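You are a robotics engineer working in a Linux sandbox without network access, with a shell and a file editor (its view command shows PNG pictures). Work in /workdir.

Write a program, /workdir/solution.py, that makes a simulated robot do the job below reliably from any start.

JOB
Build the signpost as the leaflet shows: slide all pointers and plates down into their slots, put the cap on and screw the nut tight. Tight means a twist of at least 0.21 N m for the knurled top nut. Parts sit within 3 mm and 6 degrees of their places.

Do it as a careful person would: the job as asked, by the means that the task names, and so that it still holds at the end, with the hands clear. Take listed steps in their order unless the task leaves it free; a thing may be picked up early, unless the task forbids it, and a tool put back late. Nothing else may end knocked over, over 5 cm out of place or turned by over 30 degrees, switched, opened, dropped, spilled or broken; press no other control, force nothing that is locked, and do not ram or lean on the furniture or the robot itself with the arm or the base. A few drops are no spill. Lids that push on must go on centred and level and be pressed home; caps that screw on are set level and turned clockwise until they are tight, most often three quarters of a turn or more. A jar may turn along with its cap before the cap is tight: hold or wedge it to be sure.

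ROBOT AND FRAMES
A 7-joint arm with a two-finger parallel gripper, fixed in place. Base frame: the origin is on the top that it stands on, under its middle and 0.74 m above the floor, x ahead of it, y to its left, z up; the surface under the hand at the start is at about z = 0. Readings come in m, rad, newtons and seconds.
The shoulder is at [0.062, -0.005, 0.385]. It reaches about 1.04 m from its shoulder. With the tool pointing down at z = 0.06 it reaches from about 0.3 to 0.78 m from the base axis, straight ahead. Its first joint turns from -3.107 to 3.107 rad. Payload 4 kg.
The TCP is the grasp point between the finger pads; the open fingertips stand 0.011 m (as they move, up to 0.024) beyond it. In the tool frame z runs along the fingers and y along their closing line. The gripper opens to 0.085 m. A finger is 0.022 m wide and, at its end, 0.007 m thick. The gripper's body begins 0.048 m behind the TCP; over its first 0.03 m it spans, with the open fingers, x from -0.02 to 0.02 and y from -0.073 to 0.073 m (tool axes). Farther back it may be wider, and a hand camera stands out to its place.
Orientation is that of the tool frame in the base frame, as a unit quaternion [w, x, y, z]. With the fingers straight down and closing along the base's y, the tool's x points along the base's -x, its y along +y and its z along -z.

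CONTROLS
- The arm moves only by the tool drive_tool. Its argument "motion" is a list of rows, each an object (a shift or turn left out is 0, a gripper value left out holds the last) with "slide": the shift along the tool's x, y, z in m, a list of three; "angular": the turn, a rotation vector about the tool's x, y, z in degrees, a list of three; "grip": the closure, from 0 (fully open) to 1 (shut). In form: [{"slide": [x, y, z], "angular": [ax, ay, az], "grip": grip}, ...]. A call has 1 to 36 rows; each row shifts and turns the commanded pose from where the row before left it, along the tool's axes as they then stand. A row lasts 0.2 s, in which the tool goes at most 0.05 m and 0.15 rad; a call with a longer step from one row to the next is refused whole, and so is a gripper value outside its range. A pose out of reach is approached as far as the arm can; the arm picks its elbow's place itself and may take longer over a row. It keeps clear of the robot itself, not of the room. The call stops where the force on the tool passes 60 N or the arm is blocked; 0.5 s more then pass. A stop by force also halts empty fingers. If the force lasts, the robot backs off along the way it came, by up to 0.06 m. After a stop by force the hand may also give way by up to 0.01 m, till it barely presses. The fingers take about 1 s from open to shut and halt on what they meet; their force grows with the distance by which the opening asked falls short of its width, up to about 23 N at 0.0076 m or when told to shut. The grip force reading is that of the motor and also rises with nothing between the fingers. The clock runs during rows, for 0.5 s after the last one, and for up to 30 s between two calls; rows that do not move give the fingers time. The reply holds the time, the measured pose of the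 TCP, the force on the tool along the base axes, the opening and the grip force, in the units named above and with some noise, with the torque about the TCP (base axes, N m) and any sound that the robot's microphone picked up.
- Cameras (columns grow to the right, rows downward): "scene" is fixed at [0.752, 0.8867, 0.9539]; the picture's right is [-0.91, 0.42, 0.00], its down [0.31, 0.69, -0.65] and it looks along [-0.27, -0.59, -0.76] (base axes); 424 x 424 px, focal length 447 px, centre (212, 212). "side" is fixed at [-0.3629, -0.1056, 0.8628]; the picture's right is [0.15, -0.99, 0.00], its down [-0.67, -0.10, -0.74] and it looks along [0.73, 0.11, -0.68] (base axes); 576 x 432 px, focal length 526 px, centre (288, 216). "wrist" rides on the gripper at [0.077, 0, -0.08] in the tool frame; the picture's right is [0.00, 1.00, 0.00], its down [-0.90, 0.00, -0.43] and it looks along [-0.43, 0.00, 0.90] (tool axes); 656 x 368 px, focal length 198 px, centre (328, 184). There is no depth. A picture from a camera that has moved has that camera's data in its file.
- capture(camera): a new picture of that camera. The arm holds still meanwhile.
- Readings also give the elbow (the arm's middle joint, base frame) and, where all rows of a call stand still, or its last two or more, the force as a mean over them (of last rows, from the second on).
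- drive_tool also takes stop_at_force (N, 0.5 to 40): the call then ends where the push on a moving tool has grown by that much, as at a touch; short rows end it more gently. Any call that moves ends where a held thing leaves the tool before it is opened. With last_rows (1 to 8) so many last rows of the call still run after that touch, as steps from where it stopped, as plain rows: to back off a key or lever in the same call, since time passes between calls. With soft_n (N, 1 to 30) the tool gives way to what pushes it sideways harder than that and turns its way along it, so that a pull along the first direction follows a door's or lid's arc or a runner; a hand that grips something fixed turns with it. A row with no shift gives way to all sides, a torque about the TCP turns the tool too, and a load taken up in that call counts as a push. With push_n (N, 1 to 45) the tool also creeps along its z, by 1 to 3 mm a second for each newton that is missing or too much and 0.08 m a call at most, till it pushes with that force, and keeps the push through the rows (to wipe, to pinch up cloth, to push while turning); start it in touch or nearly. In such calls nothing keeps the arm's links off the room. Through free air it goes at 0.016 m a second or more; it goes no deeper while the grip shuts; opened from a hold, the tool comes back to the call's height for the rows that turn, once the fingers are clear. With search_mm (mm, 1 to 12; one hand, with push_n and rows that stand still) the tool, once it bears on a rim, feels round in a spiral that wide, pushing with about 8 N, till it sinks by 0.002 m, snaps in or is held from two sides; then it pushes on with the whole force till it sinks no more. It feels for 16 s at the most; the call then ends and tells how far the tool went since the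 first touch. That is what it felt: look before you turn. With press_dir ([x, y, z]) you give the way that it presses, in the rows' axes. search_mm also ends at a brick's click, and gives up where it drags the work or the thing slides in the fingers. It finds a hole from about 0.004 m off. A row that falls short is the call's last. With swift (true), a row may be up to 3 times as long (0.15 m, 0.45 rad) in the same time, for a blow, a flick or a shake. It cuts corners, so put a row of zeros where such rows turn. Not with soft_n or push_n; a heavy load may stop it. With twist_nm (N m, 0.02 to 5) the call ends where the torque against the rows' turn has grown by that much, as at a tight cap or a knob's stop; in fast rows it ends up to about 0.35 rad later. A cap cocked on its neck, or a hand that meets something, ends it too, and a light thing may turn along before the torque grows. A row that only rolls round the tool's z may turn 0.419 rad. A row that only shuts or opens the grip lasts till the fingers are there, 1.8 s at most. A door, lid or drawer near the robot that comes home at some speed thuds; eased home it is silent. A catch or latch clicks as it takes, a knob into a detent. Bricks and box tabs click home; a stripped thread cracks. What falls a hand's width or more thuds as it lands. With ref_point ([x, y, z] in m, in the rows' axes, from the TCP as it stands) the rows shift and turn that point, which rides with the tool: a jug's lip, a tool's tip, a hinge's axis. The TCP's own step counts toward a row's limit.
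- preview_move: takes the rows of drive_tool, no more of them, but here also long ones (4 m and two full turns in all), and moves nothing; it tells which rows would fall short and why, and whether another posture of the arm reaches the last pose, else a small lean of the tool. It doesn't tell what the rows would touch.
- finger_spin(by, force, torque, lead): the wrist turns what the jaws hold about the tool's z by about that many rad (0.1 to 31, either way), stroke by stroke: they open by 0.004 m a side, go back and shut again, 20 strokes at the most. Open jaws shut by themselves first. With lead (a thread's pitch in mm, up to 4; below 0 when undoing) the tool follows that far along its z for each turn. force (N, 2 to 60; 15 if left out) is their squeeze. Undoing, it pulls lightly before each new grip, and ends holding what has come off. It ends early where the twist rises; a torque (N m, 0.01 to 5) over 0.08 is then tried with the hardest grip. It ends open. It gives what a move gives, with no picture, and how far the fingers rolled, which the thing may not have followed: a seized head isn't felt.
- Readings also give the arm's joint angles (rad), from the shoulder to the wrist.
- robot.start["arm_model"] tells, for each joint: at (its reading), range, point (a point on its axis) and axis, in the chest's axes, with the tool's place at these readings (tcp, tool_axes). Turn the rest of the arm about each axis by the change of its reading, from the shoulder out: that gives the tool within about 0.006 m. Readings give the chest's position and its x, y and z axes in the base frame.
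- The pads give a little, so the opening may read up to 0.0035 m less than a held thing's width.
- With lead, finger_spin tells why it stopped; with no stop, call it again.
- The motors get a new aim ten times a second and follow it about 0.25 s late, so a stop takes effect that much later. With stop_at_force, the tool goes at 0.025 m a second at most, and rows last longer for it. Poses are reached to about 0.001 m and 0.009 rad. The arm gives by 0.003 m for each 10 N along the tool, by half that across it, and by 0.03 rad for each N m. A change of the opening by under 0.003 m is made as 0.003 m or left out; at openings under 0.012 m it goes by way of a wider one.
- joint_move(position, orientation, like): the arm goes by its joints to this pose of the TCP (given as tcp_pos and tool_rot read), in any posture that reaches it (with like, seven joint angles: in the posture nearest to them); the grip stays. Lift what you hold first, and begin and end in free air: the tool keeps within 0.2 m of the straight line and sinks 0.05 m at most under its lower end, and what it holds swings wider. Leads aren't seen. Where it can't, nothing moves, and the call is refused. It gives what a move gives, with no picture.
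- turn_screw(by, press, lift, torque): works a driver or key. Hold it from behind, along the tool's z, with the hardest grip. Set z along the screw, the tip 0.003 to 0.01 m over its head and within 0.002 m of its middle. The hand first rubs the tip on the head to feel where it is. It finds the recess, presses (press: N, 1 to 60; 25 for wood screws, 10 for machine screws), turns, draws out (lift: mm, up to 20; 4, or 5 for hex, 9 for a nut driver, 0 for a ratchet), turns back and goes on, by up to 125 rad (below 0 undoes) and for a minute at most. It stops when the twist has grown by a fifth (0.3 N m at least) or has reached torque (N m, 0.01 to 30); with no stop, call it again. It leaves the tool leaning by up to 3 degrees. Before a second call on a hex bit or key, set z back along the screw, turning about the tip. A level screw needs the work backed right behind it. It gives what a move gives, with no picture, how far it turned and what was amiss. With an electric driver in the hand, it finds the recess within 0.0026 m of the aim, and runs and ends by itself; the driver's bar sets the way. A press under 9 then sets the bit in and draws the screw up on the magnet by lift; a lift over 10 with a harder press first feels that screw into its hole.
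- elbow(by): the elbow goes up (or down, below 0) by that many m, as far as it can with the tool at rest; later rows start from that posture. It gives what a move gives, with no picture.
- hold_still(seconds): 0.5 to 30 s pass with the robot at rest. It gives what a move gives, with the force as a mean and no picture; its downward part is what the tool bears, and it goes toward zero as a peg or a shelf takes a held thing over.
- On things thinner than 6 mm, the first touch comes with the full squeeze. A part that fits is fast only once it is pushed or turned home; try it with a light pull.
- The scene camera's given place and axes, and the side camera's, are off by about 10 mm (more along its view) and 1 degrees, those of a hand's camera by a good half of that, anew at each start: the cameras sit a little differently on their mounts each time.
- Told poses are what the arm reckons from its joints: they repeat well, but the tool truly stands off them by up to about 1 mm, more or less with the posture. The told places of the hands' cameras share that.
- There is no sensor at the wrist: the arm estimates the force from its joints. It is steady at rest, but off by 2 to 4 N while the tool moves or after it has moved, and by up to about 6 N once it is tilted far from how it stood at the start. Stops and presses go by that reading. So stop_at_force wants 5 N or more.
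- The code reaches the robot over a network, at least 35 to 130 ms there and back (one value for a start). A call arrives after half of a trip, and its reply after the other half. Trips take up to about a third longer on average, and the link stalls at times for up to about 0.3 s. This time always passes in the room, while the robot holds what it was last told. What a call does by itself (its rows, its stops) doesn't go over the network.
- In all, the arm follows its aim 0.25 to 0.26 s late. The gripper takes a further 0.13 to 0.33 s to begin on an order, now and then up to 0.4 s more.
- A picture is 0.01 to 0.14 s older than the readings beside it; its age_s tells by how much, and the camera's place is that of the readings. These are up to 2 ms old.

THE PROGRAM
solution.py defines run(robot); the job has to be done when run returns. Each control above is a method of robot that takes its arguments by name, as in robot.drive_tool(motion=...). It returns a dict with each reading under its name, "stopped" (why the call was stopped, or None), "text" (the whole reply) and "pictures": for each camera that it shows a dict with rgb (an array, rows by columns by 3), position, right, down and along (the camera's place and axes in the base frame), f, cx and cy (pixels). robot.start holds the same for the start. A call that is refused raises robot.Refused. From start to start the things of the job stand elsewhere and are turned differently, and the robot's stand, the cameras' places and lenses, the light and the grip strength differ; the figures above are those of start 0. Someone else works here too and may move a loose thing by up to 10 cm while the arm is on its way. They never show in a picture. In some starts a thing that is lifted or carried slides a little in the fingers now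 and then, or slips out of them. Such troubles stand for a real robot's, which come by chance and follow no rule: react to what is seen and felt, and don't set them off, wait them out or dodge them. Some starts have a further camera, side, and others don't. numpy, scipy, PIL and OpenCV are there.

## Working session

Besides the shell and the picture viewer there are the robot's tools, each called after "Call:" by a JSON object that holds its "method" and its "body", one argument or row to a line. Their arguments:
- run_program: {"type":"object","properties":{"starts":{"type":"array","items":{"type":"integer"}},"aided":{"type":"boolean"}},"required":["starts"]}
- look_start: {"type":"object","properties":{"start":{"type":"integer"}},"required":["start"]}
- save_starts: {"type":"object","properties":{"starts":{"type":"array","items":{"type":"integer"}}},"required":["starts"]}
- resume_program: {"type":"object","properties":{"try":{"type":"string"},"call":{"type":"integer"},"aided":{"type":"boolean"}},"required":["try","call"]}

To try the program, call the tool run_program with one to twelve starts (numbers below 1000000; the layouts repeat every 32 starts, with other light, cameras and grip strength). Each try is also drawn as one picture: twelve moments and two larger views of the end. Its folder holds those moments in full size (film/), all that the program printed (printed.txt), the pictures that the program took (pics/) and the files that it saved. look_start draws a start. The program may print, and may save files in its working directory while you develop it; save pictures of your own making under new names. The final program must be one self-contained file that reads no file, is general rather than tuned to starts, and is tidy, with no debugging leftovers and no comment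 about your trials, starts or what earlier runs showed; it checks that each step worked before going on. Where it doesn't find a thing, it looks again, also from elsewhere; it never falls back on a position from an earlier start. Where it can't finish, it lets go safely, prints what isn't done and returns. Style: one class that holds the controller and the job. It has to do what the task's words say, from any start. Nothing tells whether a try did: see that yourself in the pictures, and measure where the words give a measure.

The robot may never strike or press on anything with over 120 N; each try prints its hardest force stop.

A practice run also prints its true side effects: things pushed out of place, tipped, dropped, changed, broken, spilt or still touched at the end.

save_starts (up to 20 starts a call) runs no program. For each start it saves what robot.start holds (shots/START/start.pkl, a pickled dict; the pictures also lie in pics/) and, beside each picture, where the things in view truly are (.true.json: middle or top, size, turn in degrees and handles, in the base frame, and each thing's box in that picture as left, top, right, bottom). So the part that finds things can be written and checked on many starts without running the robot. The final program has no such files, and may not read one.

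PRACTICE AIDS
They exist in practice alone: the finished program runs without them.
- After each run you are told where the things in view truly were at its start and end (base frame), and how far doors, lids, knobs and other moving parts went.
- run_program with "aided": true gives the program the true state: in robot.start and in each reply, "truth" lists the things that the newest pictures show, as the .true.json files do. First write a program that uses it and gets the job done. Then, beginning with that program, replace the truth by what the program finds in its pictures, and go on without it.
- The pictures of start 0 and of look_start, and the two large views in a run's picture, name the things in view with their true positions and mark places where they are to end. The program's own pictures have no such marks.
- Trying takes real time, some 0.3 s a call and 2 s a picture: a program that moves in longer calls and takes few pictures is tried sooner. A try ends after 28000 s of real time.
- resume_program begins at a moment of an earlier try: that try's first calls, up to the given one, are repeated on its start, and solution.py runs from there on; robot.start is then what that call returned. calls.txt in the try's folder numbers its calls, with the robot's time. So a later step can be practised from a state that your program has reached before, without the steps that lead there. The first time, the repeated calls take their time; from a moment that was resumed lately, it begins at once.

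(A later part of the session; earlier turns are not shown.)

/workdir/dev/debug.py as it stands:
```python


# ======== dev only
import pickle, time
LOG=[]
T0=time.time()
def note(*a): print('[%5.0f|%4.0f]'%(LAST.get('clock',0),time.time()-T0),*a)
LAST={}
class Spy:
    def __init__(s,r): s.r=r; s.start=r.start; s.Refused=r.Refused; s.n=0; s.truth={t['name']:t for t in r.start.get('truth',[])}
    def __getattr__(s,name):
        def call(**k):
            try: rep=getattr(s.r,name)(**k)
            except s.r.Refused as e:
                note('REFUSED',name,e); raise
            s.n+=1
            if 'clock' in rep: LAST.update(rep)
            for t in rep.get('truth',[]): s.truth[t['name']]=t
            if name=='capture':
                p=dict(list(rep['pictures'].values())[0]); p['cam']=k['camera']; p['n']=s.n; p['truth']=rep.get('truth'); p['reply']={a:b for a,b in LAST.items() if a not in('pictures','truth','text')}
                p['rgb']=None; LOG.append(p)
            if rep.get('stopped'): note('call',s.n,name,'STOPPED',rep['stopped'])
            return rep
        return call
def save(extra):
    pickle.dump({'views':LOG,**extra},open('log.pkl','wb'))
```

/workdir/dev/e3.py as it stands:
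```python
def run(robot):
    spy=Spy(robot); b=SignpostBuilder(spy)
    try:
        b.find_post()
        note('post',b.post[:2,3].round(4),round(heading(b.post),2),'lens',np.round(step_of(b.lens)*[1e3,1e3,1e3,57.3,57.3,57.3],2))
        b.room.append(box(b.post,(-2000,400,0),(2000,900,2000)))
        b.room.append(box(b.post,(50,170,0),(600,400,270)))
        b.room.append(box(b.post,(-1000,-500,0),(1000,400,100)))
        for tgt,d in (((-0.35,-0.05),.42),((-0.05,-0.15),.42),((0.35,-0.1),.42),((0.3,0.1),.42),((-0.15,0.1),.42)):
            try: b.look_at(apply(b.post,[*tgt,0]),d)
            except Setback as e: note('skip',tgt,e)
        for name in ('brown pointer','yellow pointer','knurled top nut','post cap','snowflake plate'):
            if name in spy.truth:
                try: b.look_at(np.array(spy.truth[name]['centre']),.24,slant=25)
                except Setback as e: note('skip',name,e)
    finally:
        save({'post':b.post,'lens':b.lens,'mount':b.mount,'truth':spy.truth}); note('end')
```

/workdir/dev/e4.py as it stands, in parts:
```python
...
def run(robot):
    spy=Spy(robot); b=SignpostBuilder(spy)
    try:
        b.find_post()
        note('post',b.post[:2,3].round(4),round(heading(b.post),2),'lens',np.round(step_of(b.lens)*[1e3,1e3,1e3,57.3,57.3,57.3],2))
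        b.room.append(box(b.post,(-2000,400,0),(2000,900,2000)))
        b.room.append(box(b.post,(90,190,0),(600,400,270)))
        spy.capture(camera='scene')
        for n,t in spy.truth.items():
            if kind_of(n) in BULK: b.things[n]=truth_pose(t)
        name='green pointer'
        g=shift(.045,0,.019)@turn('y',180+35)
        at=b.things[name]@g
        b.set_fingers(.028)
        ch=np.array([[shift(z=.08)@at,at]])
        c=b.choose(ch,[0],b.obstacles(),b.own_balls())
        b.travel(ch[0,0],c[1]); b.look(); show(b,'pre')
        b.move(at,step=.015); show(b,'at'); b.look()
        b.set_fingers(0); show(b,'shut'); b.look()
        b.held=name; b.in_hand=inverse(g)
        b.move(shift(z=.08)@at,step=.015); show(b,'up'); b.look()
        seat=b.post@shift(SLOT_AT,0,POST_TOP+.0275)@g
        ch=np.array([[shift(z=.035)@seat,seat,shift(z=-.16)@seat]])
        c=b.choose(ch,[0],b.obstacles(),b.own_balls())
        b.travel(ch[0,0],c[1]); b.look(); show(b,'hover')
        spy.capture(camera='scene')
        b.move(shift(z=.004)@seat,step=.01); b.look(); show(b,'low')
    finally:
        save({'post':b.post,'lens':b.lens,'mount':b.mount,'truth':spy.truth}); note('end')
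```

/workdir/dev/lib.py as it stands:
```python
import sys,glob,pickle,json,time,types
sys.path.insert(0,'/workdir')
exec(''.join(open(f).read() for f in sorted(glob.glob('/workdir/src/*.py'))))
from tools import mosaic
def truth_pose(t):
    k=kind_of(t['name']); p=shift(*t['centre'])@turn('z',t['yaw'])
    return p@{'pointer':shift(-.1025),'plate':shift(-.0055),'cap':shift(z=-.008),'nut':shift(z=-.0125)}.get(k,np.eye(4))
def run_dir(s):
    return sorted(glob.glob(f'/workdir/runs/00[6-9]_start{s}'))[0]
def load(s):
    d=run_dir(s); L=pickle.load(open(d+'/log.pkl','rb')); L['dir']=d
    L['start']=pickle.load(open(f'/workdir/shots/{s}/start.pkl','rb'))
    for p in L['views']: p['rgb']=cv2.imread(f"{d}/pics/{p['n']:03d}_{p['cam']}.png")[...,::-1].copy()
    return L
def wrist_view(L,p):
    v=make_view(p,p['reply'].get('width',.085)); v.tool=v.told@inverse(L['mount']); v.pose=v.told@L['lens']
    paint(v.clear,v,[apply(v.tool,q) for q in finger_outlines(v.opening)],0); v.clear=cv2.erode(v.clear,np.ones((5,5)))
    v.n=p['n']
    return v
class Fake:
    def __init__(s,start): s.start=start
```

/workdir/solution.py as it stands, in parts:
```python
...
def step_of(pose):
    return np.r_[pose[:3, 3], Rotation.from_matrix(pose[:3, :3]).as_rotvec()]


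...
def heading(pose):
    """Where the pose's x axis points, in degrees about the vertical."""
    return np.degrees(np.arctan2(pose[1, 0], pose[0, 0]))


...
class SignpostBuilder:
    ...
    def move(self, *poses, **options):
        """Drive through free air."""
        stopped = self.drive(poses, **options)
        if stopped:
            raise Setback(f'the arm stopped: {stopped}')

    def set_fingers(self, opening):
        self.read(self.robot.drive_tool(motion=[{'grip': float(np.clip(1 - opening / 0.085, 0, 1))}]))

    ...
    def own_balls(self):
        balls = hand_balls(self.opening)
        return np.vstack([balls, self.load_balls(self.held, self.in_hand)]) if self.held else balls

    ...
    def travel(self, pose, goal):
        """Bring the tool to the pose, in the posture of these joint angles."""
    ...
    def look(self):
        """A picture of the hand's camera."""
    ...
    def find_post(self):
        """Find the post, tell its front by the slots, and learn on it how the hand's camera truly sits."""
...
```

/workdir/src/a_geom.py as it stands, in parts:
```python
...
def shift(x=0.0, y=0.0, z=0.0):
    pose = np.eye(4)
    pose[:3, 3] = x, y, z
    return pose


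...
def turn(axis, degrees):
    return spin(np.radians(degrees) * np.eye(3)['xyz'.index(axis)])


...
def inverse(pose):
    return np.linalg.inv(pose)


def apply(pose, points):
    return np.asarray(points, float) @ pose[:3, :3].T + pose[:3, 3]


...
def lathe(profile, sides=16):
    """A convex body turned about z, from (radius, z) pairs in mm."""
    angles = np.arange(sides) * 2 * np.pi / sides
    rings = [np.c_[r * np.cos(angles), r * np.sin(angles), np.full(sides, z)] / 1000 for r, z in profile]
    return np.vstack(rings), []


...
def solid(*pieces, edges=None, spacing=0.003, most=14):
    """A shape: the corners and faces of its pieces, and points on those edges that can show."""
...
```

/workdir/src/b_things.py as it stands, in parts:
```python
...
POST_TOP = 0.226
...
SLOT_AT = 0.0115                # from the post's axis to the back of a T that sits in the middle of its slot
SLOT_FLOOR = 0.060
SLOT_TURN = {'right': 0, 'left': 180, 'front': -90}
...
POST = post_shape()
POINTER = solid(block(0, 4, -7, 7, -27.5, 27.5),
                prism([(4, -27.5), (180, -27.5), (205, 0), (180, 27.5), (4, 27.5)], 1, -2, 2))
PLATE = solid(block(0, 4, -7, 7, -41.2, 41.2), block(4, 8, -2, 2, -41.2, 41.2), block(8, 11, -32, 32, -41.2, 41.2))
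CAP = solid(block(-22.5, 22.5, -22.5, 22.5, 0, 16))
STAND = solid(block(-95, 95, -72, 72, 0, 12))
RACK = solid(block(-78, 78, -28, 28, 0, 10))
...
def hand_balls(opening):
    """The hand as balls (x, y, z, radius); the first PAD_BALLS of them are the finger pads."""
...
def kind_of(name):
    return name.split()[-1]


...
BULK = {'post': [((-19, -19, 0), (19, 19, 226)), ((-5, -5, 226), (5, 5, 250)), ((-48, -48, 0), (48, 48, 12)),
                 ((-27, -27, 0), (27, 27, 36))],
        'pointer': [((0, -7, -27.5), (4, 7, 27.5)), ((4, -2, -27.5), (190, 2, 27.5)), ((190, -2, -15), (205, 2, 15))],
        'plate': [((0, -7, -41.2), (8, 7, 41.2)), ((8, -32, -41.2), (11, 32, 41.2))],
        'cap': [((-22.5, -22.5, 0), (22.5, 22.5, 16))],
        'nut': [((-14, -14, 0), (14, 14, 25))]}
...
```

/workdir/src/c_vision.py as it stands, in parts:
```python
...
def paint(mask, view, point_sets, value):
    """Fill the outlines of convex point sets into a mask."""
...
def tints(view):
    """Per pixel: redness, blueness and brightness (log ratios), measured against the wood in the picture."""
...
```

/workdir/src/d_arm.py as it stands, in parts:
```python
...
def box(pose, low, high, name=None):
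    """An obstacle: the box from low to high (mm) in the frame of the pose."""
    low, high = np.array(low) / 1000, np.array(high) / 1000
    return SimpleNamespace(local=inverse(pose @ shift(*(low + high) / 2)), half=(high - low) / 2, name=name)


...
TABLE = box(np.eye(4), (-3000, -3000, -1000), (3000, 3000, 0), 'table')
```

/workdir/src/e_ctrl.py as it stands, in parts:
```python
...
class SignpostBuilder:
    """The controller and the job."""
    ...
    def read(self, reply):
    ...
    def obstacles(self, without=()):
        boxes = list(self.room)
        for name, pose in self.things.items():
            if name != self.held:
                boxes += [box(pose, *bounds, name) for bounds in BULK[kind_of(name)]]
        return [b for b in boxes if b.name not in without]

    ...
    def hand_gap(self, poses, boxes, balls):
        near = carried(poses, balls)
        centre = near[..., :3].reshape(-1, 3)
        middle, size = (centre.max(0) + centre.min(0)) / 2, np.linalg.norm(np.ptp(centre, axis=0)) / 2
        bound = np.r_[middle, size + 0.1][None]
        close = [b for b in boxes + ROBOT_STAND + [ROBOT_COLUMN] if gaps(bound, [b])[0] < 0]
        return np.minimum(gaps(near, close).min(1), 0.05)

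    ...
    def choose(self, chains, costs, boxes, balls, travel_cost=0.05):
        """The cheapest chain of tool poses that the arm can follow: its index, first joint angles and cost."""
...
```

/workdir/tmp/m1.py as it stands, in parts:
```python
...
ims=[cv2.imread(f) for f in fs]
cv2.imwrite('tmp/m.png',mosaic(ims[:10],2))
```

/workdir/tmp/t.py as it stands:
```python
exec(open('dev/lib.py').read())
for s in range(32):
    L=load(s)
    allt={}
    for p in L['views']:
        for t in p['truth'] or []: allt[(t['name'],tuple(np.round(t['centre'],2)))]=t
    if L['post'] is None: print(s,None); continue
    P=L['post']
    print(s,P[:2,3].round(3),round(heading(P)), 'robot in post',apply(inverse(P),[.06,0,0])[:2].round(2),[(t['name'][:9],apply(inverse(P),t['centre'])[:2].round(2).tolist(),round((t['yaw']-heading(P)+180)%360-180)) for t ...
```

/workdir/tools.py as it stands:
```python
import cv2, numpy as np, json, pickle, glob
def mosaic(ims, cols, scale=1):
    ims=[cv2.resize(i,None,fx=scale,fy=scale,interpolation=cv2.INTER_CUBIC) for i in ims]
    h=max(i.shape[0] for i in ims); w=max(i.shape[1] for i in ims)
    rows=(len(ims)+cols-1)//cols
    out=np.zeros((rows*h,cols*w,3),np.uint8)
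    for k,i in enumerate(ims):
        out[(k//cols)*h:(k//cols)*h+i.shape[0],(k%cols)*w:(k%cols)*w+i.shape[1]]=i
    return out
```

```bash
cd /workdir; python - <<'E'
s=open('dev/lib.py').read()
s=s.replace('''def load(s):
    d=run_dir(s); L=''','''def load(s):
    d=run_dir(s) if isinstance(s,int) else s; s=int(d.split('start')[-1].strip('/')); L=''')
s=s.replace("""    L['start']=pickle.load(open(f'/workdir/shots/{s}/start.pkl','rb'))
    for p in L['views']: p['rgb']=cv2.imread(f"{d}/pics/{p['n']:03d}_{p['cam']}.png")[...,::-1].copy()
""","""    if s<34: L['start']=pickle.load(open(f'/workdir/shots/{s}/start.pkl','rb'))
    fs=sorted([f for f in glob.glob(d+'/pics/*.png') if '/000_' not in f],key=lambda f:int(f.split('/')[-1].split('_')[0]))
    assert len(fs)==len(L['views']),(len(fs),len(L['views']))
    for p,f in zip(L['views'],fs): p['rgb']=cv2.imread(f)[...,::-1].copy(); p['file']=f
""")
open('dev/lib.py','w').write(s)
E
python tmp/t.py
```

```text
0 [0.523 0.113] -135 robot in post [ 0.41 -0.25] [('plate sta', [-0.13, -0.12], 0), ('pointer s', [-0.35, 0.04], 1), ('pointer s', [0.38, -0.06], -3), ('leaflet', [0.31, 0.31], 0)] 13
1 [0.5   0.339] 0 robot in post [-0.44 -0.34] [('plate sta', [-0.17, -0.0], 21), ('leaflet', [0.24, 0.26], -3), ('pointer s', [0.33, -0.03], 1), ('pointer s', [-0.42, 0.05], 14)] 13
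2 [0.261 0.4  ] 91 robot in post [-0.4  0.2] [('plate sta', [-0.13, -0.14], 11), ('pointer s', [-0.37, -0.01], 16), ('pointer s', [0.36, -0.09], -2), ('leaflet', [0.36, 0.31], 2)] 13
3 [0.382 0.097] -45 robot in post [-0.16 -0.3 ] [('plate sta', [-0.02, -0.14], 5), ('pointer s', [-0.38, 0.02], -4), ('pointer s', [0.38, 0.01], -8), ('leaflet', [0.34, 0.31], 3)] 13
4 [0.259 0.4  ] 90 robot in post [-0.4  0.2] [('plate sta', [-0.12, -0.19], 1), ('leaflet', [0.3, 0.25], -2), ('pointer s', [0.34, -0.01], -6), ('pointer s', [-0.36, -0.1], -6)] 13
5 [0.258 0.15 ] 90 robot in post [-0.15  0.2 ] [('plate sta', [-0.1, -0.2], 19), ('pointer s', [-0.37, 0.0], -1), ('pointer s', [0.38, -0.02], 12), ('leaflet', [0.37, 0.3], 5)] 13
6 [0.5   0.339] -1 robot in post [-0.44 -0.34] [('plate sta', [-0.14, -0.11], 3), ('pointer s', [-0.33, 0.08], -11), ('pointer s', [0.27, -0.15], -9), ('leaflet', [0.3, 0.28], -8)] 13
7 [ 0.339 -0.201] -90 robot in post [-0.2  -0.28] [('plate sta', [-0.09, -0.11], 12), ('pointer s', [-0.39, 0.05], 11), ('pointer s', [0.38, 0.01], 3), ('leaflet', [0.33, 0.28], -3)] 13
8 [ 0.454 -0.029] -135 robot in post [ 0.26 -0.3 ] [('plate sta', [-0.13, -0.14], -23), ('pointer s', [-0.28, 0.09], 25), ('leaflet', [0.28, 0.28], 4), ('pointer s', [0.35, -0.03], 0)] 13
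9 [0.339 0.298] -90 robot in post [ 0.3  -0.28] [('plate sta', [-0.09, -0.1], -8), ('pointer s', [-0.31, 0.1], 3), ('pointer s', [0.38, -0.0], -4), ('leaflet', [0.33, 0.27], 4)] 13
10 [0.309 0.2  ] 90 robot in post [-0.2   0.25] [('leaflet', [0.38, 0.29], 1), ('plate sta', [-0.16, -0.16], 9), ('pointer s', [-0.37, 0.01], -35), ('pointer s', [0.38, -0.03], 2)] 13
11 [0.501 0.342] 0 robot in post [-0.44 -0.34] [('plate sta', [-0.16, -0.08], -23), ('leaflet', [0.23, 0.25], -13), ('pointer s', [-0.4, 0.1], 13), ('pointer s', [0.35, -0.1], 2)] 13
12 [0.261 0.149] 90 robot in post [-0.15  0.2 ] [('plate sta', [-0.11, -0.18], 4), ('leaflet', [0.32, 0.26], 14), ('pointer s', [-0.36, 0.09], -7), ('pointer s', [0.37, -0.04], -8)] 13
13 None
14 [0.55  0.289] 0 robot in post [-0.49 -0.29] [('plate sta', [-0.16, -0.08], 30), ('pointer s', [-0.26, 0.1], 5), ('pointer s', [0.32, -0.1], -13), ('leaflet', [0.41, 0.25], -1)] 13
15 [0.396 0.097] 44 robot in post [-0.31  0.17] [('plate sta', [-0.15, -0.07], 20), ('pointer s', [-0.35, -0.02], 3), ('pointer s', [0.36, -0.13], 9), ('leaflet', [0.39, 0.26], -13)] 13
16 [0.339 0.198] -91 robot in post [ 0.2  -0.28] [('plate sta', [-0.13, -0.16], 10), ('pointer s', [-0.25, 0.09], -14), ('pointer s', [0.4, -0.1], 16), ('leaflet', [0.36, 0.3], 0)] 13
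17 [ 0.38  -0.397] -45 robot in post [-0.51  0.05] [('plate sta', [-0.12, -0.14], 14), ('pointer s', [-0.26, 0.08], -4), ('pointer s', [0.35, -0.03], 0), ('leaflet', [0.29, 0.31], -1)] 13
18 [0.451 0.29 ] -1 robot in post [-0.39 -0.3 ] [('plate sta', [-0.16, -0.06], -9), ('pointer s', [0.24, 0.02], 1), ('pointer s', [-0.37, -0.0], 11), ('leaflet', [0.33, 0.31], 6)] 13
19 [0.466 0.309] 45 robot in post [-0.51  0.07] [('plate sta', [-0.14, -0.11], -7), ('pointer s', [-0.34, -0.03], 0), ('leaflet', [0.25, 0.29], 0), ('pointer s', [0.35, -0.11], -5)] 13
20 [0.501 0.339] -1 robot in post [-0.44 -0.34] [('plate sta', [-0.18, -0.12], -7), ('leaflet', [0.26, 0.22], 7), ('pointer s', [-0.33, 0.06], -11), ('pointer s', [0.37, -0.01], 7)] 13
21 [0.522 0.042] -135 robot in post [ 0.35 -0.3 ] [('plate sta', [-0.11, -0.18], 3), ('pointer s', [0.31, 0.05], -6), ('leaflet', [0.29, 0.28], 7), ('pointer s', [-0.37, 0.01], -18)] 13
22 [0.259 0.4  ] 90 robot in post [-0.4  0.2] [('plate sta', [-0.13, -0.13], 4), ('pointer s', [-0.35, -0.01], 7), ('pointer s', [0.34, -0.03], 0), ('leaflet', [0.41, 0.26], 1)] 13
23 [0.209 0.1  ] 89 robot in post [-0.1   0.15] [('plate sta', [-0.13, -0.12], 1), ('pointer s', [0.34, -0.04], -4), ('pointer s', [-0.39, -0.05], 13), ('leaflet', [0.34, 0.32], 3)] 13
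24 [0.261 0.299] 90 robot in post [-0.3  0.2] [('plate sta', [-0.15, -0.11], 4), ('pointer s', [-0.37, -0.05], -8), ('pointer s', [0.36, -0.0], -3), ('leaflet', [0.3, 0.3], 6)] 13
25 [ 0.452 -0.028] -135 robot in post [ 0.26 -0.3 ] [('plate sta', [-0.1, -0.17], -37), ('pointer s', [-0.41, -0.01], 19), ('pointer s', [0.36, -0.09], -10), ('leaflet', [0.35, 0.28], -12)] 13
26 [0.501 0.34 ] 0 robot in post [-0.44 -0.34] [('plate sta', [-0.14, -0.13], 10), ('pointer s', [-0.26, 0.02], 10), ('pointer s', [0.37, -0.05], -6), ('leaflet', [0.41, 0.25], 4)] 13
27 [ 0.501 -0.339] -180 robot in post [ 0.44 -0.34] [('plate sta', [-0.15, -0.15], 1), ('pointer s', [-0.37, -0.02], 14), ('pointer s', [0.36, -0.02], 10), ('leaflet', [0.33, 0.28], -1)] 13
28 [0.538 0.24 ] 45 robot in post [-0.51  0.17] [('plate sta', [-0.17, -0.14], 2), ('pointer s', [-0.22, 0.09], 18), ('pointer s', [0.38, -0.11], -10), ('leaflet', [0.35, 0.26], 11)] 13
29 [0.209 0.15 ] 90 robot in post [-0.15  0.15] [('plate sta', [-0.15, -0.16], 31), ('leaflet', [0.31, 0.23], 0), ('pointer s', [-0.39, 0.02], 19), ('pointer s', [0.38, -0.05], 2)] 13
30 [0.261 0.199] 90 robot in post [-0.2  0.2] [('plate sta', [-0.13, -0.16], 8), ('pointer s', [-0.37, -0.0], 3), ('pointer s', [0.37, -0.05], -6), ('leaflet', [0.41, 0.27], -1)] 13
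31 [0.538 0.239] 45 robot in post [-0.51  0.17] [('plate sta', [-0.06, -0.11], 6), ('pointer s', [-0.38, -0.02], -4), ('pointer s', [0.37, -0.04], -3), ('leaflet', [0.35, 0.28], 0)] 13
```

```bash
cd /workdir; cat > tmp/t.py <<'E'
exec(open('dev/lib.py').read())
for s in range(32):
    L=load(s)
    if L['post'] is None: continue
    b=SignpostBuilder(Fake(L['start'])); P=b.post=L['post']
    b.room=[TABLE]+[box(P,*bd,'post') for bd in BULK['post']]+[box(P,(-2000,400,0),(2000,900,2000))]
    lf=truth_pose(L['truth']['leaflet']); b.room.append(box(lf,(-210,-96,-132),(210,96,132)))
    out=[]
    for side,lev in (('right',0),('left',0),('front',0),('front',1)):
        h=.055 if side!='front' else .0824
        seat=P@turn('z',SLOT_TURN[side])@shift(SLOT_AT,0,SLOT_FLOOR+h*(lev+.5))
        top=P@turn('z',SLOT_TURN[side])@shift(SLOT_AT,0,POST_TOP+h/2)
        row=''
        for lean in range(0,91,10):
            g=(shift(.045,0,.019) if side!='front' else shift(.012,0,.026))@turn('y',180+lean)
            ch=np.array([[shift(z=.035)@top@g,top@g,seat@g]])
            balls=hand_balls(.01 if side!='front' else .066)
            hg=b.hand_gap(ch[0],[x for x in b.room if x.name!='post'],balls).min()
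            c=b.choose(ch,[0],b.obstacles(),balls,0)
            row+='.' if c is None or hg<.005 else str(min(9,int(c[2]*3)))
        out.append(row)
    print('%2d'%s,apply(inverse(P),[.06,0,0])[:2].round(2),*out)
E
time python tmp/t.py
```

```text
 0 [ 0.41 -0.25] 0011345542 0001...... 0000001223 0000000122
 1 [-0.44 -0.34] 003....... 0000023333 0000000133 0000000012
 2 [-0.4  0.2] 0001...... 002.5..... 00000023.. 00000023..
 3 [-0.16 -0.3 ] 0000000134 0013333333 02........ 002.......
 4 [-0.4  0.2] 0001...... 002....... 000000134. 000000134.
 5 [-0.15  0.2 ] 1001111123 .....44322 111111123. 000111123.
 6 [-0.44 -0.34] 002....... 0000023333 0000000133 0000000012
 7 [-0.2  -0.28] 00000013.. 0134322233 01........ 001.......
 8 [ 0.26 -0.3 ] 0003333333 0000014... 0003455553 0000255553
 9 [ 0.3  -0.28] 0004444442 000003.... 0001334554 0000025554
10 [-0.2   0.25] 00000112.. 13..543332 00011124.. 00000124..
11 [-0.44 -0.34] 003....... 0000023333 0000000133 0000000012
12 [-0.15  0.2 ] 100111112. .....44332 111111123. 000111123.
14 [-0.49 -0.29] 00........ 0000123332 0000000001 0000000000
15 [-0.31  0.17] 001113.... 03........ 0000000123 0000000123
16 [ 0.2  -0.28] 0134322233 00000013.. 01........ 001.......
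17 [-0.51  0.05] 113....... 00113..... 0000000012 0000000012
18 [-0.39 -0.3 ] 0001...... 0000333332 0000012333 0000000233
19 [-0.51  0.07] 113....... 00113..... 0000000112 0000000112
20 [-0.44 -0.34] 003....... 0000023333 0000000133 0000000012
21 [ 0.35 -0.3 ] 0001333332 0000...... 0000033333 0000001333
22 [-0.4  0.2] 0001...... 002....... 000000234. 000000234.
23 [-0.1   0.15] .432221112 .....43321 ..21111122 .211111122
24 [-0.3  0.2] 000112.... 03........ 000000123. 000000123.
25 [ 0.26 -0.3 ] 0003333333 0000014... 0003455553 0000255553
26 [-0.44 -0.34] 003....... 0000023333 0000000133 0000000012
27 [ 0.44 -0.34] 0000023333 003....... 0000000133 0000000012
28 [-0.51  0.17] 014....... 0011235... 00000124.. 00000124..
29 [-0.15  0.15] 211221112. ........42 .211111112 2001111112
30 [-0.2  0.2] 000111124. ........32 000111123. 000001123.
31 [-0.51  0.17] 014....... 0011235... 00000124.. 00000124..
real	0m11.265s
user	0m11.119s
sys	0m0.156s
```

```bash
cd /workdir; cat > tmp/t.py <<'E'
exec(open('dev/lib.py').read())
import collections
S=collections.defaultdict(list)
NUT=solid(lathe([(15,0),(15,12),(10,22),(3,25)]))
for s in range(32):
    L=load(s)
    if L['post'] is None: continue
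    T=L['truth']
    for p in L['views'][7:]:
        v=wrist_view(L,p); t=tints(v)
        items=[]
        for n,tt in T.items():
            k=kind_of(n); P=truth_pose(tt)
            if k=='pointer' and tt['tilt']<2: items.append((n,[apply(P,c) for c in POINTER.corners]))
            elif k=='plate': items.append((n,[apply(P,c) for c in PLATE.corners]))
            elif k=='cap': items.append((n,[apply(P,c) for c in CAP.corners]))
            elif k=='nut': items.append((n,[apply(P,c) for c in NUT.corners]))
            elif n=='pointer stand': items.append((n,[apply(P@shift(z=-.014),c) for c in STAND.corners]))
            elif n=='plate stand': items.append((n,[apply(P@shift(z=-.013),c) for c in RACK.corners]))
        items.append(('post',[apply(L['post'],c) for c in POST.corners]))
        masks={n:paint(np.zeros(v.clear.shape,np.uint8),v,c,1) for n,c in items}
        cnt=sum(masks.values())
        for n,m in masks.items():
            mm=cv2.erode((m*(cnt==1)*(v.clear>0)).astype(np.uint8),np.ones((3,3)))
            x=t[mm>0]
            if len(x): S[n].append(np.c_[x[np.random.choice(len(x),min(len(x),150),replace=False)],np.full(min(len(x),150),s)])
        tab=paint(np.zeros(v.clear.shape,np.uint8),v,[apply(L['post'],[[x,y,0] for x in(-.3,.3) for y in(-.2,.1)])],1)
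        x=t[(tab>0)&(cv2.dilate(cnt,np.ones((5,5)))==0)&(v.clear>0)]
        if len(x): S['table'].append(np.c_[x[np.random.choice(len(x),min(len(x),150),replace=False)],np.full(min(len(x),150),s)])
S={k:np.vstack(v) for k,v in S.items()}
pickle.dump(S,open('tmp/cols.pkl','wb'))
for k,x in S.items(): print('%-18s'%k,len(x),*[np.percentile(x[:,i],[5,25,50,75,95]).round(2) for i in range(3)])
import matplotlib; matplotlib.use('Agg'); import matplotlib.pyplot as plt
C={'green pointer':'g','brown pointer':'saddlebrown','red pointer':'r','pink pointer':'m','blue pointer':'b','yellow pointer':'y','snowflake plate':'darkorange','house name plate':'c','post cap':'k','knurled top nut':'olive','pointer stand':'gray','plate stand':'purple','table':'tan'}
f,a=plt.subplots(1,3,figsize=(20,8))
for k,c in C.items():
    x=S[k][np.random.choice(len(S[k]),1200)]
    a[0].scatter(x[:,0],x[:,1],c=c,s=2); a[1].scatter(x[:,0],x[:,2],c=c,s=2); a[2].scatter(x[:,1],x[:,2],c=c,s=2)
for q in a:q.grid()
plt.tight_layout(); plt.savefig('tmp/m.png',dpi=80)
E
time python tmp/t.py
```

```text
yellow pointer     20211 [-0.05  0.02  0.09  0.16  0.24] [-1.46 -1.09 -0.78 -0.47 -0.17] [-0.87 -0.54 -0.31 -0.09  0.15]
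pink pointer       25126 [0.09 0.34 0.52 0.62 0.7 ] [0.2  0.39 0.54 0.64 0.74] [-1.27 -1.   -0.81 -0.51 -0.18]
brown pointer      19217 [-0.05  0.08  0.17  0.24  0.31] [-0.27 -0.17 -0.08  0.04  0.2 ] [-1.45 -1.15 -0.93 -0.63 -0.18]
red pointer        18105 [0.07 0.34 0.57 0.78 0.94] [-0.15 -0.04  0.03  0.13  0.24] [-1.62 -1.3  -0.96 -0.63 -0.2 ]
snowflake plate    20351 [0.09 0.3  0.46 0.56 0.64] [-1.07 -0.81 -0.63 -0.32 -0.02] [-1.47 -1.07 -0.82 -0.42 -0.07]
post cap           28500 [-0.25 -0.21 -0.18 -0.09  0.07] [-0.06  0.2   0.31  0.33  0.37] [-1.68 -1.25 -1.01 -0.77 -0.48]
plate stand        36482 [0.01 0.05 0.08 0.13 0.26] [-0.18 -0.01  0.05  0.09  0.14] [-1.31 -0.93 -0.72 -0.53 -0.29]
pointer stand      32467 [0.01 0.05 0.08 0.11 0.19] [-0.12  0.01  0.04  0.08  0.12] [-1.12 -0.7  -0.47 -0.32 -0.18]
post               34531 [-0.26 -0.16 -0.03  0.01  0.07] [-0.03  0.04  0.12  0.31  0.4 ] [-1.6  -1.02 -0.48 -0.3  -0.1 ]
table              38100 [-0.07 -0.02 -0.    0.02  0.06] [-0.06 -0.02  0.    0.04  0.1 ] [-0.59 -0.17 -0.05  0.04  0.14]
blue pointer       17554 [-0.55 -0.41 -0.28 -0.16 -0.05] [0.24 0.43 0.58 0.67 0.75] [-1.24 -0.97 -0.76 -0.49 -0.17]
green pointer      25835 [-0.78 -0.61 -0.46 -0.26 -0.11] [-0.32 -0.23 -0.14 -0.01  0.18] [-1.19 -0.82 -0.62 -0.38 -0.1 ]
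house name plate   22779 [-0.2  -0.13 -0.08 -0.02  0.04] [-0.01  0.1   0.19  0.24  0.31] [-0.86 -0.42 -0.22  0.06  0.3 ]
knurled top nut    26547 [-0.12  0.03  0.13  0.21  0.29] [-1.31 -0.93 -0.69 -0.39 -0.05] [-0.98 -0.78 -0.62 -0.32  0.25]Traceback (most recent call last):
  File "/workdir/tmp/t.py", line 33, in <module>
    import matplotlib; matplotlib.use('Agg'); import matplotlib.pyplot as plt
    ^^^^^^^^^^^^^^^^^
ModuleNotFoundError: No module named 'matplotlib'

real	0m10.555s
user	0m10.325s
sys	0m0.224s
```

```bash
cd /workdir; cat > tmp/t2.py <<'E'
import pickle,numpy as np,cv2
S=pickle.load(open('tmp/cols.pkl','rb'))
C={'green pointer':(0,160,0),'brown pointer':(20,50,120),'red pointer':(0,0,255),'pink pointer':(255,0,255),'blue pointer':(255,0,0),'yellow pointer':(0,220,220),'snowflake plate':(0,140,255),'house name plate':(255,255,0),'post cap':(0,0,0),'knurled top nut':(0,120,120),'pointer stand':(150,150,150),'plate stand':(120,0,90),'table':(150,200,230)}
ims=[]
for (i,j,xr,yr) in((0,1,(-1,1.2),(-1.7,1)),(0,2,(-.4,.8),(-2,.6))):
    im=np.full((800,750,3),255,np.uint8)
    f=lambda x,y:(int((x-xr[0])/(xr[1]-xr[0])*750),int(800-(y-yr[0])/(yr[1]-yr[0])*800))
    for g in np.arange(-2,2,.2):
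        cv2.line(im,f(g,-5),f(g,5),(220,220,220)); cv2.line(im,f(-5,g),f(5,g),(220,220,220))
        cv2.putText(im,'%.1f'%g,(f(g,0)[0],790),0,.4,(0,0,0)); cv2.putText(im,'%.1f'%g,(2,f(0,g)[1]),0,.4,(0,0,0))
    for r in range(10):
      for k,c in C.items():
        if j==2 and k not in('brown pointer','red pointer','pointer stand','plate stand','table','post cap'): continue
        for x in S[k][np.random.choice(len(S[k]),200)]: cv2.circle(im,f(x[i],x[j]),1,c,-1)
    ims.append(im)
cv2.imwrite('tmp/m.png',np.hstack(ims))
E
python tmp/t2.py
```

```text
(no output)
```

View /workdir/tmp/m.png

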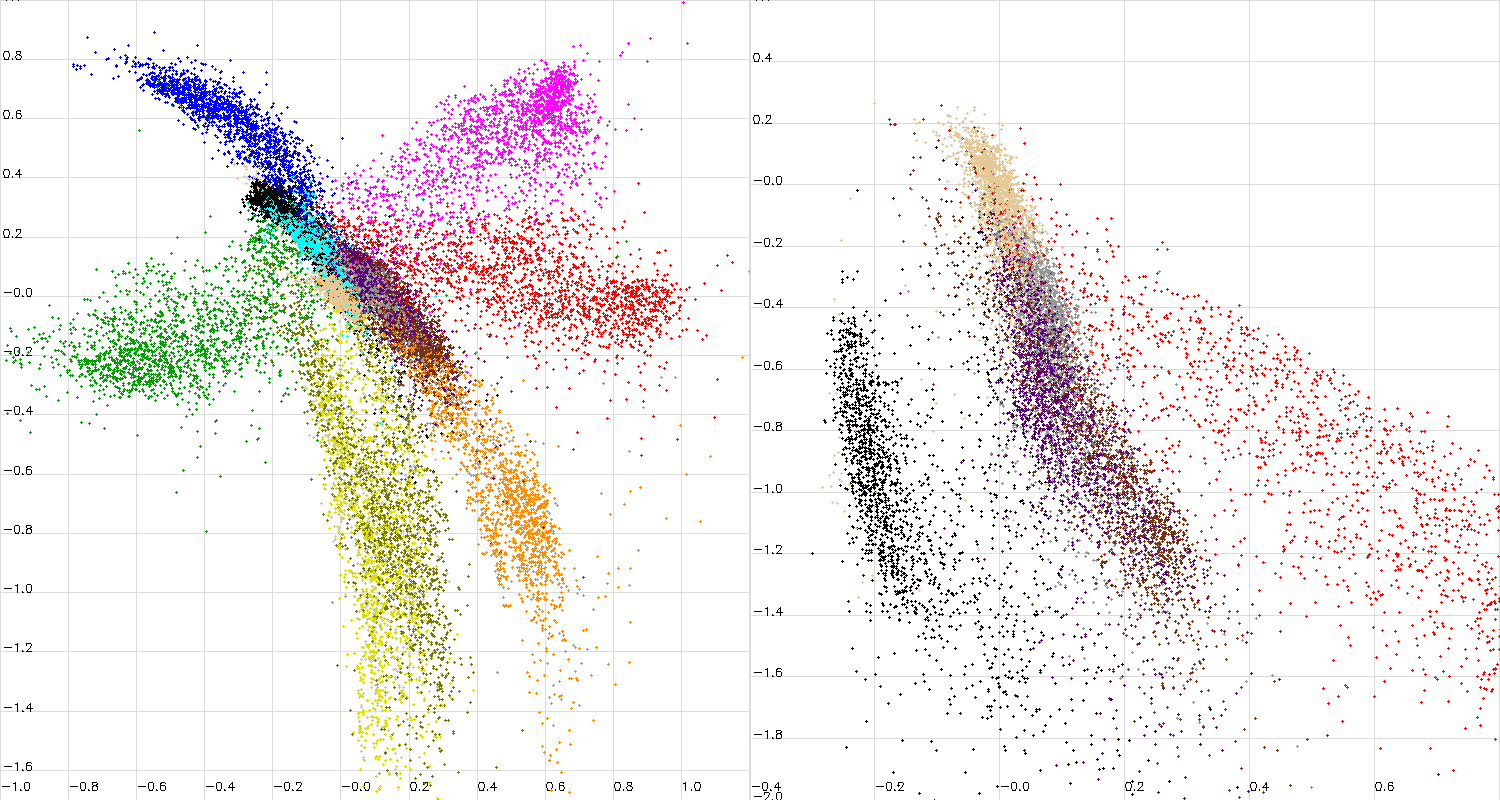

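```bash
cd /workdir; cat > tmp/t.py <<'E'
exec(open('dev/lib.py').read())
for s in range(32):
    L=load(s)
    b=SignpostBuilder(Fake(L['start'])); P=b.post=L['post']
    if P is None: continue
    b.room=[TABLE]+[box(P,*bd,'post') for bd in BULK['post']]+[box(P,(-2000,400,0),(2000,900,2000))]
    for n,t in L['truth'].items():
        if kind_of(n) in BULK: b.things[n]=truth_pose(t)
    out=[]
    for n,t in L['truth'].items():
        k=kind_of(n)
        if k not in BULK: continue
        A=b.things[n]; r=np.hypot(*t['centre'][:2]); rel=(t['yaw']-np.degrees(np.arctan2(t['centre'][1],t['centre'][0]))+180)%360-180
        if k=='pointer' and t['tilt']>30:
            out.append(f'{n[:5]} FLAT r={r:.2f} rel={rel:.0f} tilt={t["tilt"]} z={t["foot_top_z"]}'); continue
        if k=='pointer': G=[shift(x,0,.021)@turn('y',180+a)@turn('z',f) for x in (.032,.055,.09,.125,.16) for a in range(-50,51,10) for f in (0,180)]; w=.025
        elif k=='plate': G=[shift(.0095,0,.026)@turn('y',180+a)@turn('z',f) for a in range(-70,71,10) for f in (0,180)]; w=.074
        elif k=='cap': G=[shift(0,0,.022)@turn('z',f)@turn('y',180+a) for a in range(-60,61,15) for f in (0,90,180,270)]; w=.06
        else: G=[shift(0,0,.026)@turn('z',f)@turn('y',180+a) for a in range(-60,61,15) for f in range(0,360,30)]; w=.045
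        G=np.array(G); at=A@G
        ch=np.stack([at@shift(z=-.04),at],1)
        balls=hand_balls(w)
        hg=b.hand_gap(at,b.obstacles([n]),balls)
        c=b.choose(ch,np.where(hg>.001,0,np.inf),b.obstacles(),balls,0)
        if c is None: out.append(f'{n[:5]} NONE r={r:.2f} rel={rel:.0f} free={np.mean(hg>.001):.2f}')
        elif r>.8: out.append(f'{n[:5]} r={r:.2f} rel={rel:.0f} c={c[2]:.1f}')
    print(s,' | '.join(out))
print(b.arm.limits)
E
time python tmp/t.py
```

```text
0 brown r=0.87 rel=23 c=0.0
1 blue  r=0.82 rel=-170 c=0.0 | green r=0.88 rel=-17 c=0.0
2 red p r=0.87 rel=26 c=0.0
3 yello FLAT r=0.38 rel=161 tilt=102 z=[-0.006, 0.026] | brown FLAT r=0.52 rel=66 tilt=90 z=[-0.005, 0.014]
4 blue  r=0.80 rel=13 c=0.0 | red p r=0.84 rel=11 c=0.0
5 blue  FLAT r=0.55 rel=66 tilt=98 z=[-0.009, 0.046]
6 yello FLAT r=0.70 rel=-44 tilt=90 z=[-0.005, 0.014] | brown FLAT r=0.36 rel=-159 tilt=104 z=[-0.006, 0.027] | blue  r=0.80 rel=-23 c=0.0 | red p FLAT r=0.79 rel=-49 tilt=94 z=[-0.007, 0.027] | post  r=0.86 rel=93 c=0.0
7 
8 
9 blue  FLAT r=0.27 rel=-60 tilt=90 z=[-0.005, 0.014]
10 
11 blue  r=0.89 rel=-25 c=0.0
12 blue  FLAT r=0.70 rel=99 tilt=90 z=[-0.005, 0.014]
14 pink  FLAT r=0.66 rel=-45 tilt=90 z=[-0.005, 0.014] | red p FLAT r=0.82 rel=-137 tilt=90 z=[-0.005, 0.026] | green r=1.00 rel=165 c=0.0
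15 red p r=0.82 rel=-38 c=0.0
16 red p FLAT r=0.34 rel=5 tilt=90 z=[-0.005, 0.014] | green FLAT r=0.39 rel=5 tilt=82 z=[-0.009, 0.046]
17 blue  FLAT r=0.92 rel=110 tilt=81 z=[-0.009, 0.047] | red p r=0.90 rel=24 c=0.0
18 red p r=0.83 rel=-41 c=0.0
19 brown FLAT r=0.53 rel=-167 tilt=83 z=[-0.001, 0.021] | blue  NONE r=0.95 rel=-76 free=0.71 | red p r=0.81 rel=-170 c=0.0 | green NONE r=1.04 rel=32 free=0.96
20 yello FLAT r=0.33 rel=-58 tilt=90 z=[0.0, 0.039] | red p NONE r=0.89 rel=-84 free=1.00
21 brown r=0.85 rel=6 c=0.0
22 green r=0.91 rel=12 c=0.0
23 
24 yello FLAT r=0.49 rel=50 tilt=90 z=[-0.005, 0.014] | red p r=0.81 rel=-164 c=0.0
25 yello FLAT r=0.57 rel=-141 tilt=91 z=[0.0, 0.015] | brown r=0.82 rel=45 c=0.0
26 red p r=0.88 rel=-50 c=0.0 | green r=0.95 rel=-27 c=0.0 | knurl NONE r=0.96 rel=171 free=0.72
27 pink  NONE r=0.81 rel=99 free=0.90 | brown r=0.80 rel=40 c=0.0
28 blue  r=0.90 rel=13 c=0.0 | red p r=0.97 rel=-32 c=0.0 | knurl r=0.81 rel=-55 c=0.0
29 
30 
31 blue  r=0.96 rel=12 c=0.0 | red p r=0.80 rel=28 c=0.0 | post  r=0.86 rel=-38 c=0.0 | knurl r=0.95 rel=99 c=0.0
[[-3.05433  3.05433]
 [-2.19911  2.19911]
 [-3.05433  3.05433]
 [ 0.03491  2.53073]
 [-3.05433  3.05433]
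 [-2.04204  2.04204]
 [-3.05433  3.05433]]
real	0m12.894s
user	0m12.688s
sys	0m0.128s
```

```bash
cd /workdir; cat > dev/e4.py <<'E'
def truth_pose(t):
    k=kind_of(t['name']); p=shift(*t['centre'])@turn('z',t['yaw'])
    return p@{'pointer':shift(-.1025),'plate':shift(-.0055),'cap':shift(z=-.008),'nut':shift(z=-.0125)}[k]
def show(b,tag):
    r=b.reply
    note(b.robot.n,tag,'tcp(post)',(apply(inverse(b.post),b.tool[:3,3])*1000).round(2),'err',np.round(step_of(inverse(b.post)@b.tool@inverse(b.aim)@b.post)[3:]*57.3,2),np.round(b.post[:3,:3].T@(b.tool[:3,3]-b.aim[:3,3])*1000,2),'F',(b.post[:3,:3].T@b.force).round(1),'T',(b.post[:3,:3].T@np.array(r['ft_torque'])).round(2),'w',r['width'],r['gripper_force'])
def run(robot):
    spy=Spy(robot); b=SignpostBuilder(spy)
    try:
        b.find_post()
        note('post',b.post[:2,3].round(4),round(heading(b.post),2),'lens',np.round(step_of(b.lens)*[1e3,1e3,1e3,57.3,57.3,57.3],2))
        b.room.append(box(b.post,(-2000,400,0),(2000,900,2000)))
        b.room.append(box(b.post,(90,200,0),(600,400,270)))
        spy.capture(camera='scene')
        for n,t in spy.truth.items():
            if kind_of(n) in BULK: b.things[n]=truth_pose(t)
        name='red pointer'
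        g=shift(.045,0,.019)@turn('y',180+35)
        at=b.things[name]@g
        b.set_fingers(.028)
        ch=np.array([[at@shift(z=-.06),at]])
        c=b.choose(ch,[0],b.obstacles(),b.own_balls())
        b.travel(ch[0,0],c[1]); b.look(); show(b,'pre')
        b.move(at,step=.015); show(b,'at'); b.look()
        b.set_fingers(0); show(b,'shut'); b.look()
        b.held=name; b.in_hand=inverse(g)
        b.move(shift(z=.08)@at,step=.015); show(b,'up'); b.look()
        seat=b.post@shift(SLOT_AT,0,POST_TOP+.0275)@g
        ch=np.array([[shift(z=.035)@seat,seat,shift(z=-.16)@seat]])
        c=b.choose(ch,[0],b.obstacles(),b.own_balls())
        b.travel(ch[0,0],c[1]); b.look(); show(b,'hover')
        spy.capture(camera='scene')
        b.move(shift(z=.004)@seat,step=.01); b.look(); show(b,'low')
    finally:
        save({'post':b.post,'lens':b.lens,'mount':b.mount,'truth':spy.truth}); note('end')
E
cat src/*.py dev/debug.py dev/e4.py > solution.py
```

```text
(no output)
```

Call:
{"method": "run_program", "body": {
  "starts": [0],
  "aided": true
}}

```text
start 0: the program ran to its end; ended at 55 s after 29 calls; force stops 0; side effects: sign red is still touched; picture: runs/011_start0/film.png
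truly, at the start (base frame, m): yellow pointer middle [0.629, 0.472, 0.028], turned 58.0 degrees; pink pointer middle [0.64, 0.182, 0.028], turned -153.0 degrees; brown pointer middle [0.802, 0.343, 0.04], turned 46.0 degrees; blue pointer middle [0.414, -0.085, 0.028], turned 130.0 degrees; red pointer middle [0.348, 0.219, 0.028], turned 56.0 degrees; green pointer middle [0.19, -0.236, 0.028], turned 133.0 degrees; snowflake plate middle [0.497, 0.251, 0.051], turned 135.0 degrees; house name plate middle [0.56, 0.315, 0.051], turned 135.0 degrees; post cap middle [0.222, 0.2, 0.008], turned -7.0 degrees; knurled top nut middle [0.306, -0.249, 0.013], turned -120.0 degrees
truly, at the end (base frame, m): yellow pointer middle [0.629, 0.472, 0.028], turned 58.0 degrees; pink pointer middle [0.64, 0.182, 0.028], turned -153.0 degrees; brown pointer middle [0.802, 0.343, 0.04], turned 46.0 degrees; blue pointer middle [0.414, -0.085, 0.028], turned 130.0 degrees; red pointer middle [0.442, 0.032, 0.257], turned -135.0 degrees; green pointer middle [0.19, -0.236, 0.028], turned 133.0 degrees; snowflake plate middle [0.497, 0.251, 0.051], turned 135.0 degrees; house name plate middle [0.56, 0.315, 0.051], turned 135.0 degrees; post cap middle [0.222, 0.2, 0.008], turned -7.0 degrees; knurled top nut middle [0.306, -0.249, 0.013], turned -120.0 degrees; plate stand middle [0.529, 0.283, 0.013], turned -135.0 degrees; pointer stand middle [0.212, -0.11, 0.014], turned -138.0 degrees; leaflet middle [0.52, -0.325, 0.133], turned -135.0 degrees
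[   26|  33] post [0.5228 0.1126] -134.88 lens [-2.09  2.57 -4.56 -0.76 -0.52 -0.19]
[   33|  39] 16 pre tcp(post) [  70.54 -194.56   96.  ] err [-0.18 -0.    0.08] [-0.1   0.05 -0.15] F [0.6 0.7 1.1] T [-0.28  0.16  0.03] w 0.0275 0.1
[   34|  40] 17 at tcp(post) [ 104.14 -187.91   46.9 ] err [-0.18 -0.    0.08] [-0.3  0.2 -0.1] F [-0.3 -0.1  0.8] T [-0.07 -0.07  0.14] w 0.0275 0.0
[   36|  42] 19 shut tcp(post) [ 104.28 -188.05   46.9 ] err [-0.18 -0.    0.08] [-0.16  0.06 -0.1 ] F [-0.3 -0.7  1.4] T [ 0.01 -0.08  0.19] w 0.004 19.6
[   38|  45] 21 up tcp(post) [ 104.85 -188.05  126.7 ] err [-0.12 -0.17  0.15] [ 0.41  0.06 -0.3 ] F [-0.4  0.1 -2.3] T [ 0.08 -0.25 -0.07] w 0.004 20.0
[   53|  68] 26 hover tcp(post) [ 5.658e+01 -1.000e-02  3.071e+02] err [ 0.02 -0.26 -0.16] [ 0.08 -0.01 -0.4 ] F [-0.6  0.6  0.1] T [ 0.11 -0.21  0.12] w 0.004 20.0
[   55|  71] 29 low tcp(post) [5.622e+01 2.100e-01 2.766e+02] err [-0.02 -0.08 -0.1 ] [-0.28  0.21  0.1 ] F [-1.3  1.5 -0.4] T [ 0.04 -0.11  0.07] w 0.004 19.9
[   55|  71] end
```

```bash
cd /workdir; cat > tmp/t.py <<'E'
exec(open('dev/lib.py').read())
L=load('runs/011_start0')
V=[p for p in L['views'] if p['cam']=='wrist'][-6:]
ims=[p['rgb'][...,::-1] for p in V]
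m=mosaic(ims,2)
z=mosaic([i[100:250,248:408] for i in ims[-2:]],2,4.1)
cv2.imwrite('tmp/m.png',np.vstack([m,cv2.resize(z,(m.shape[1],z.shape[0]))]))
E
python tmp/t.py
```

```text
(no output)
```

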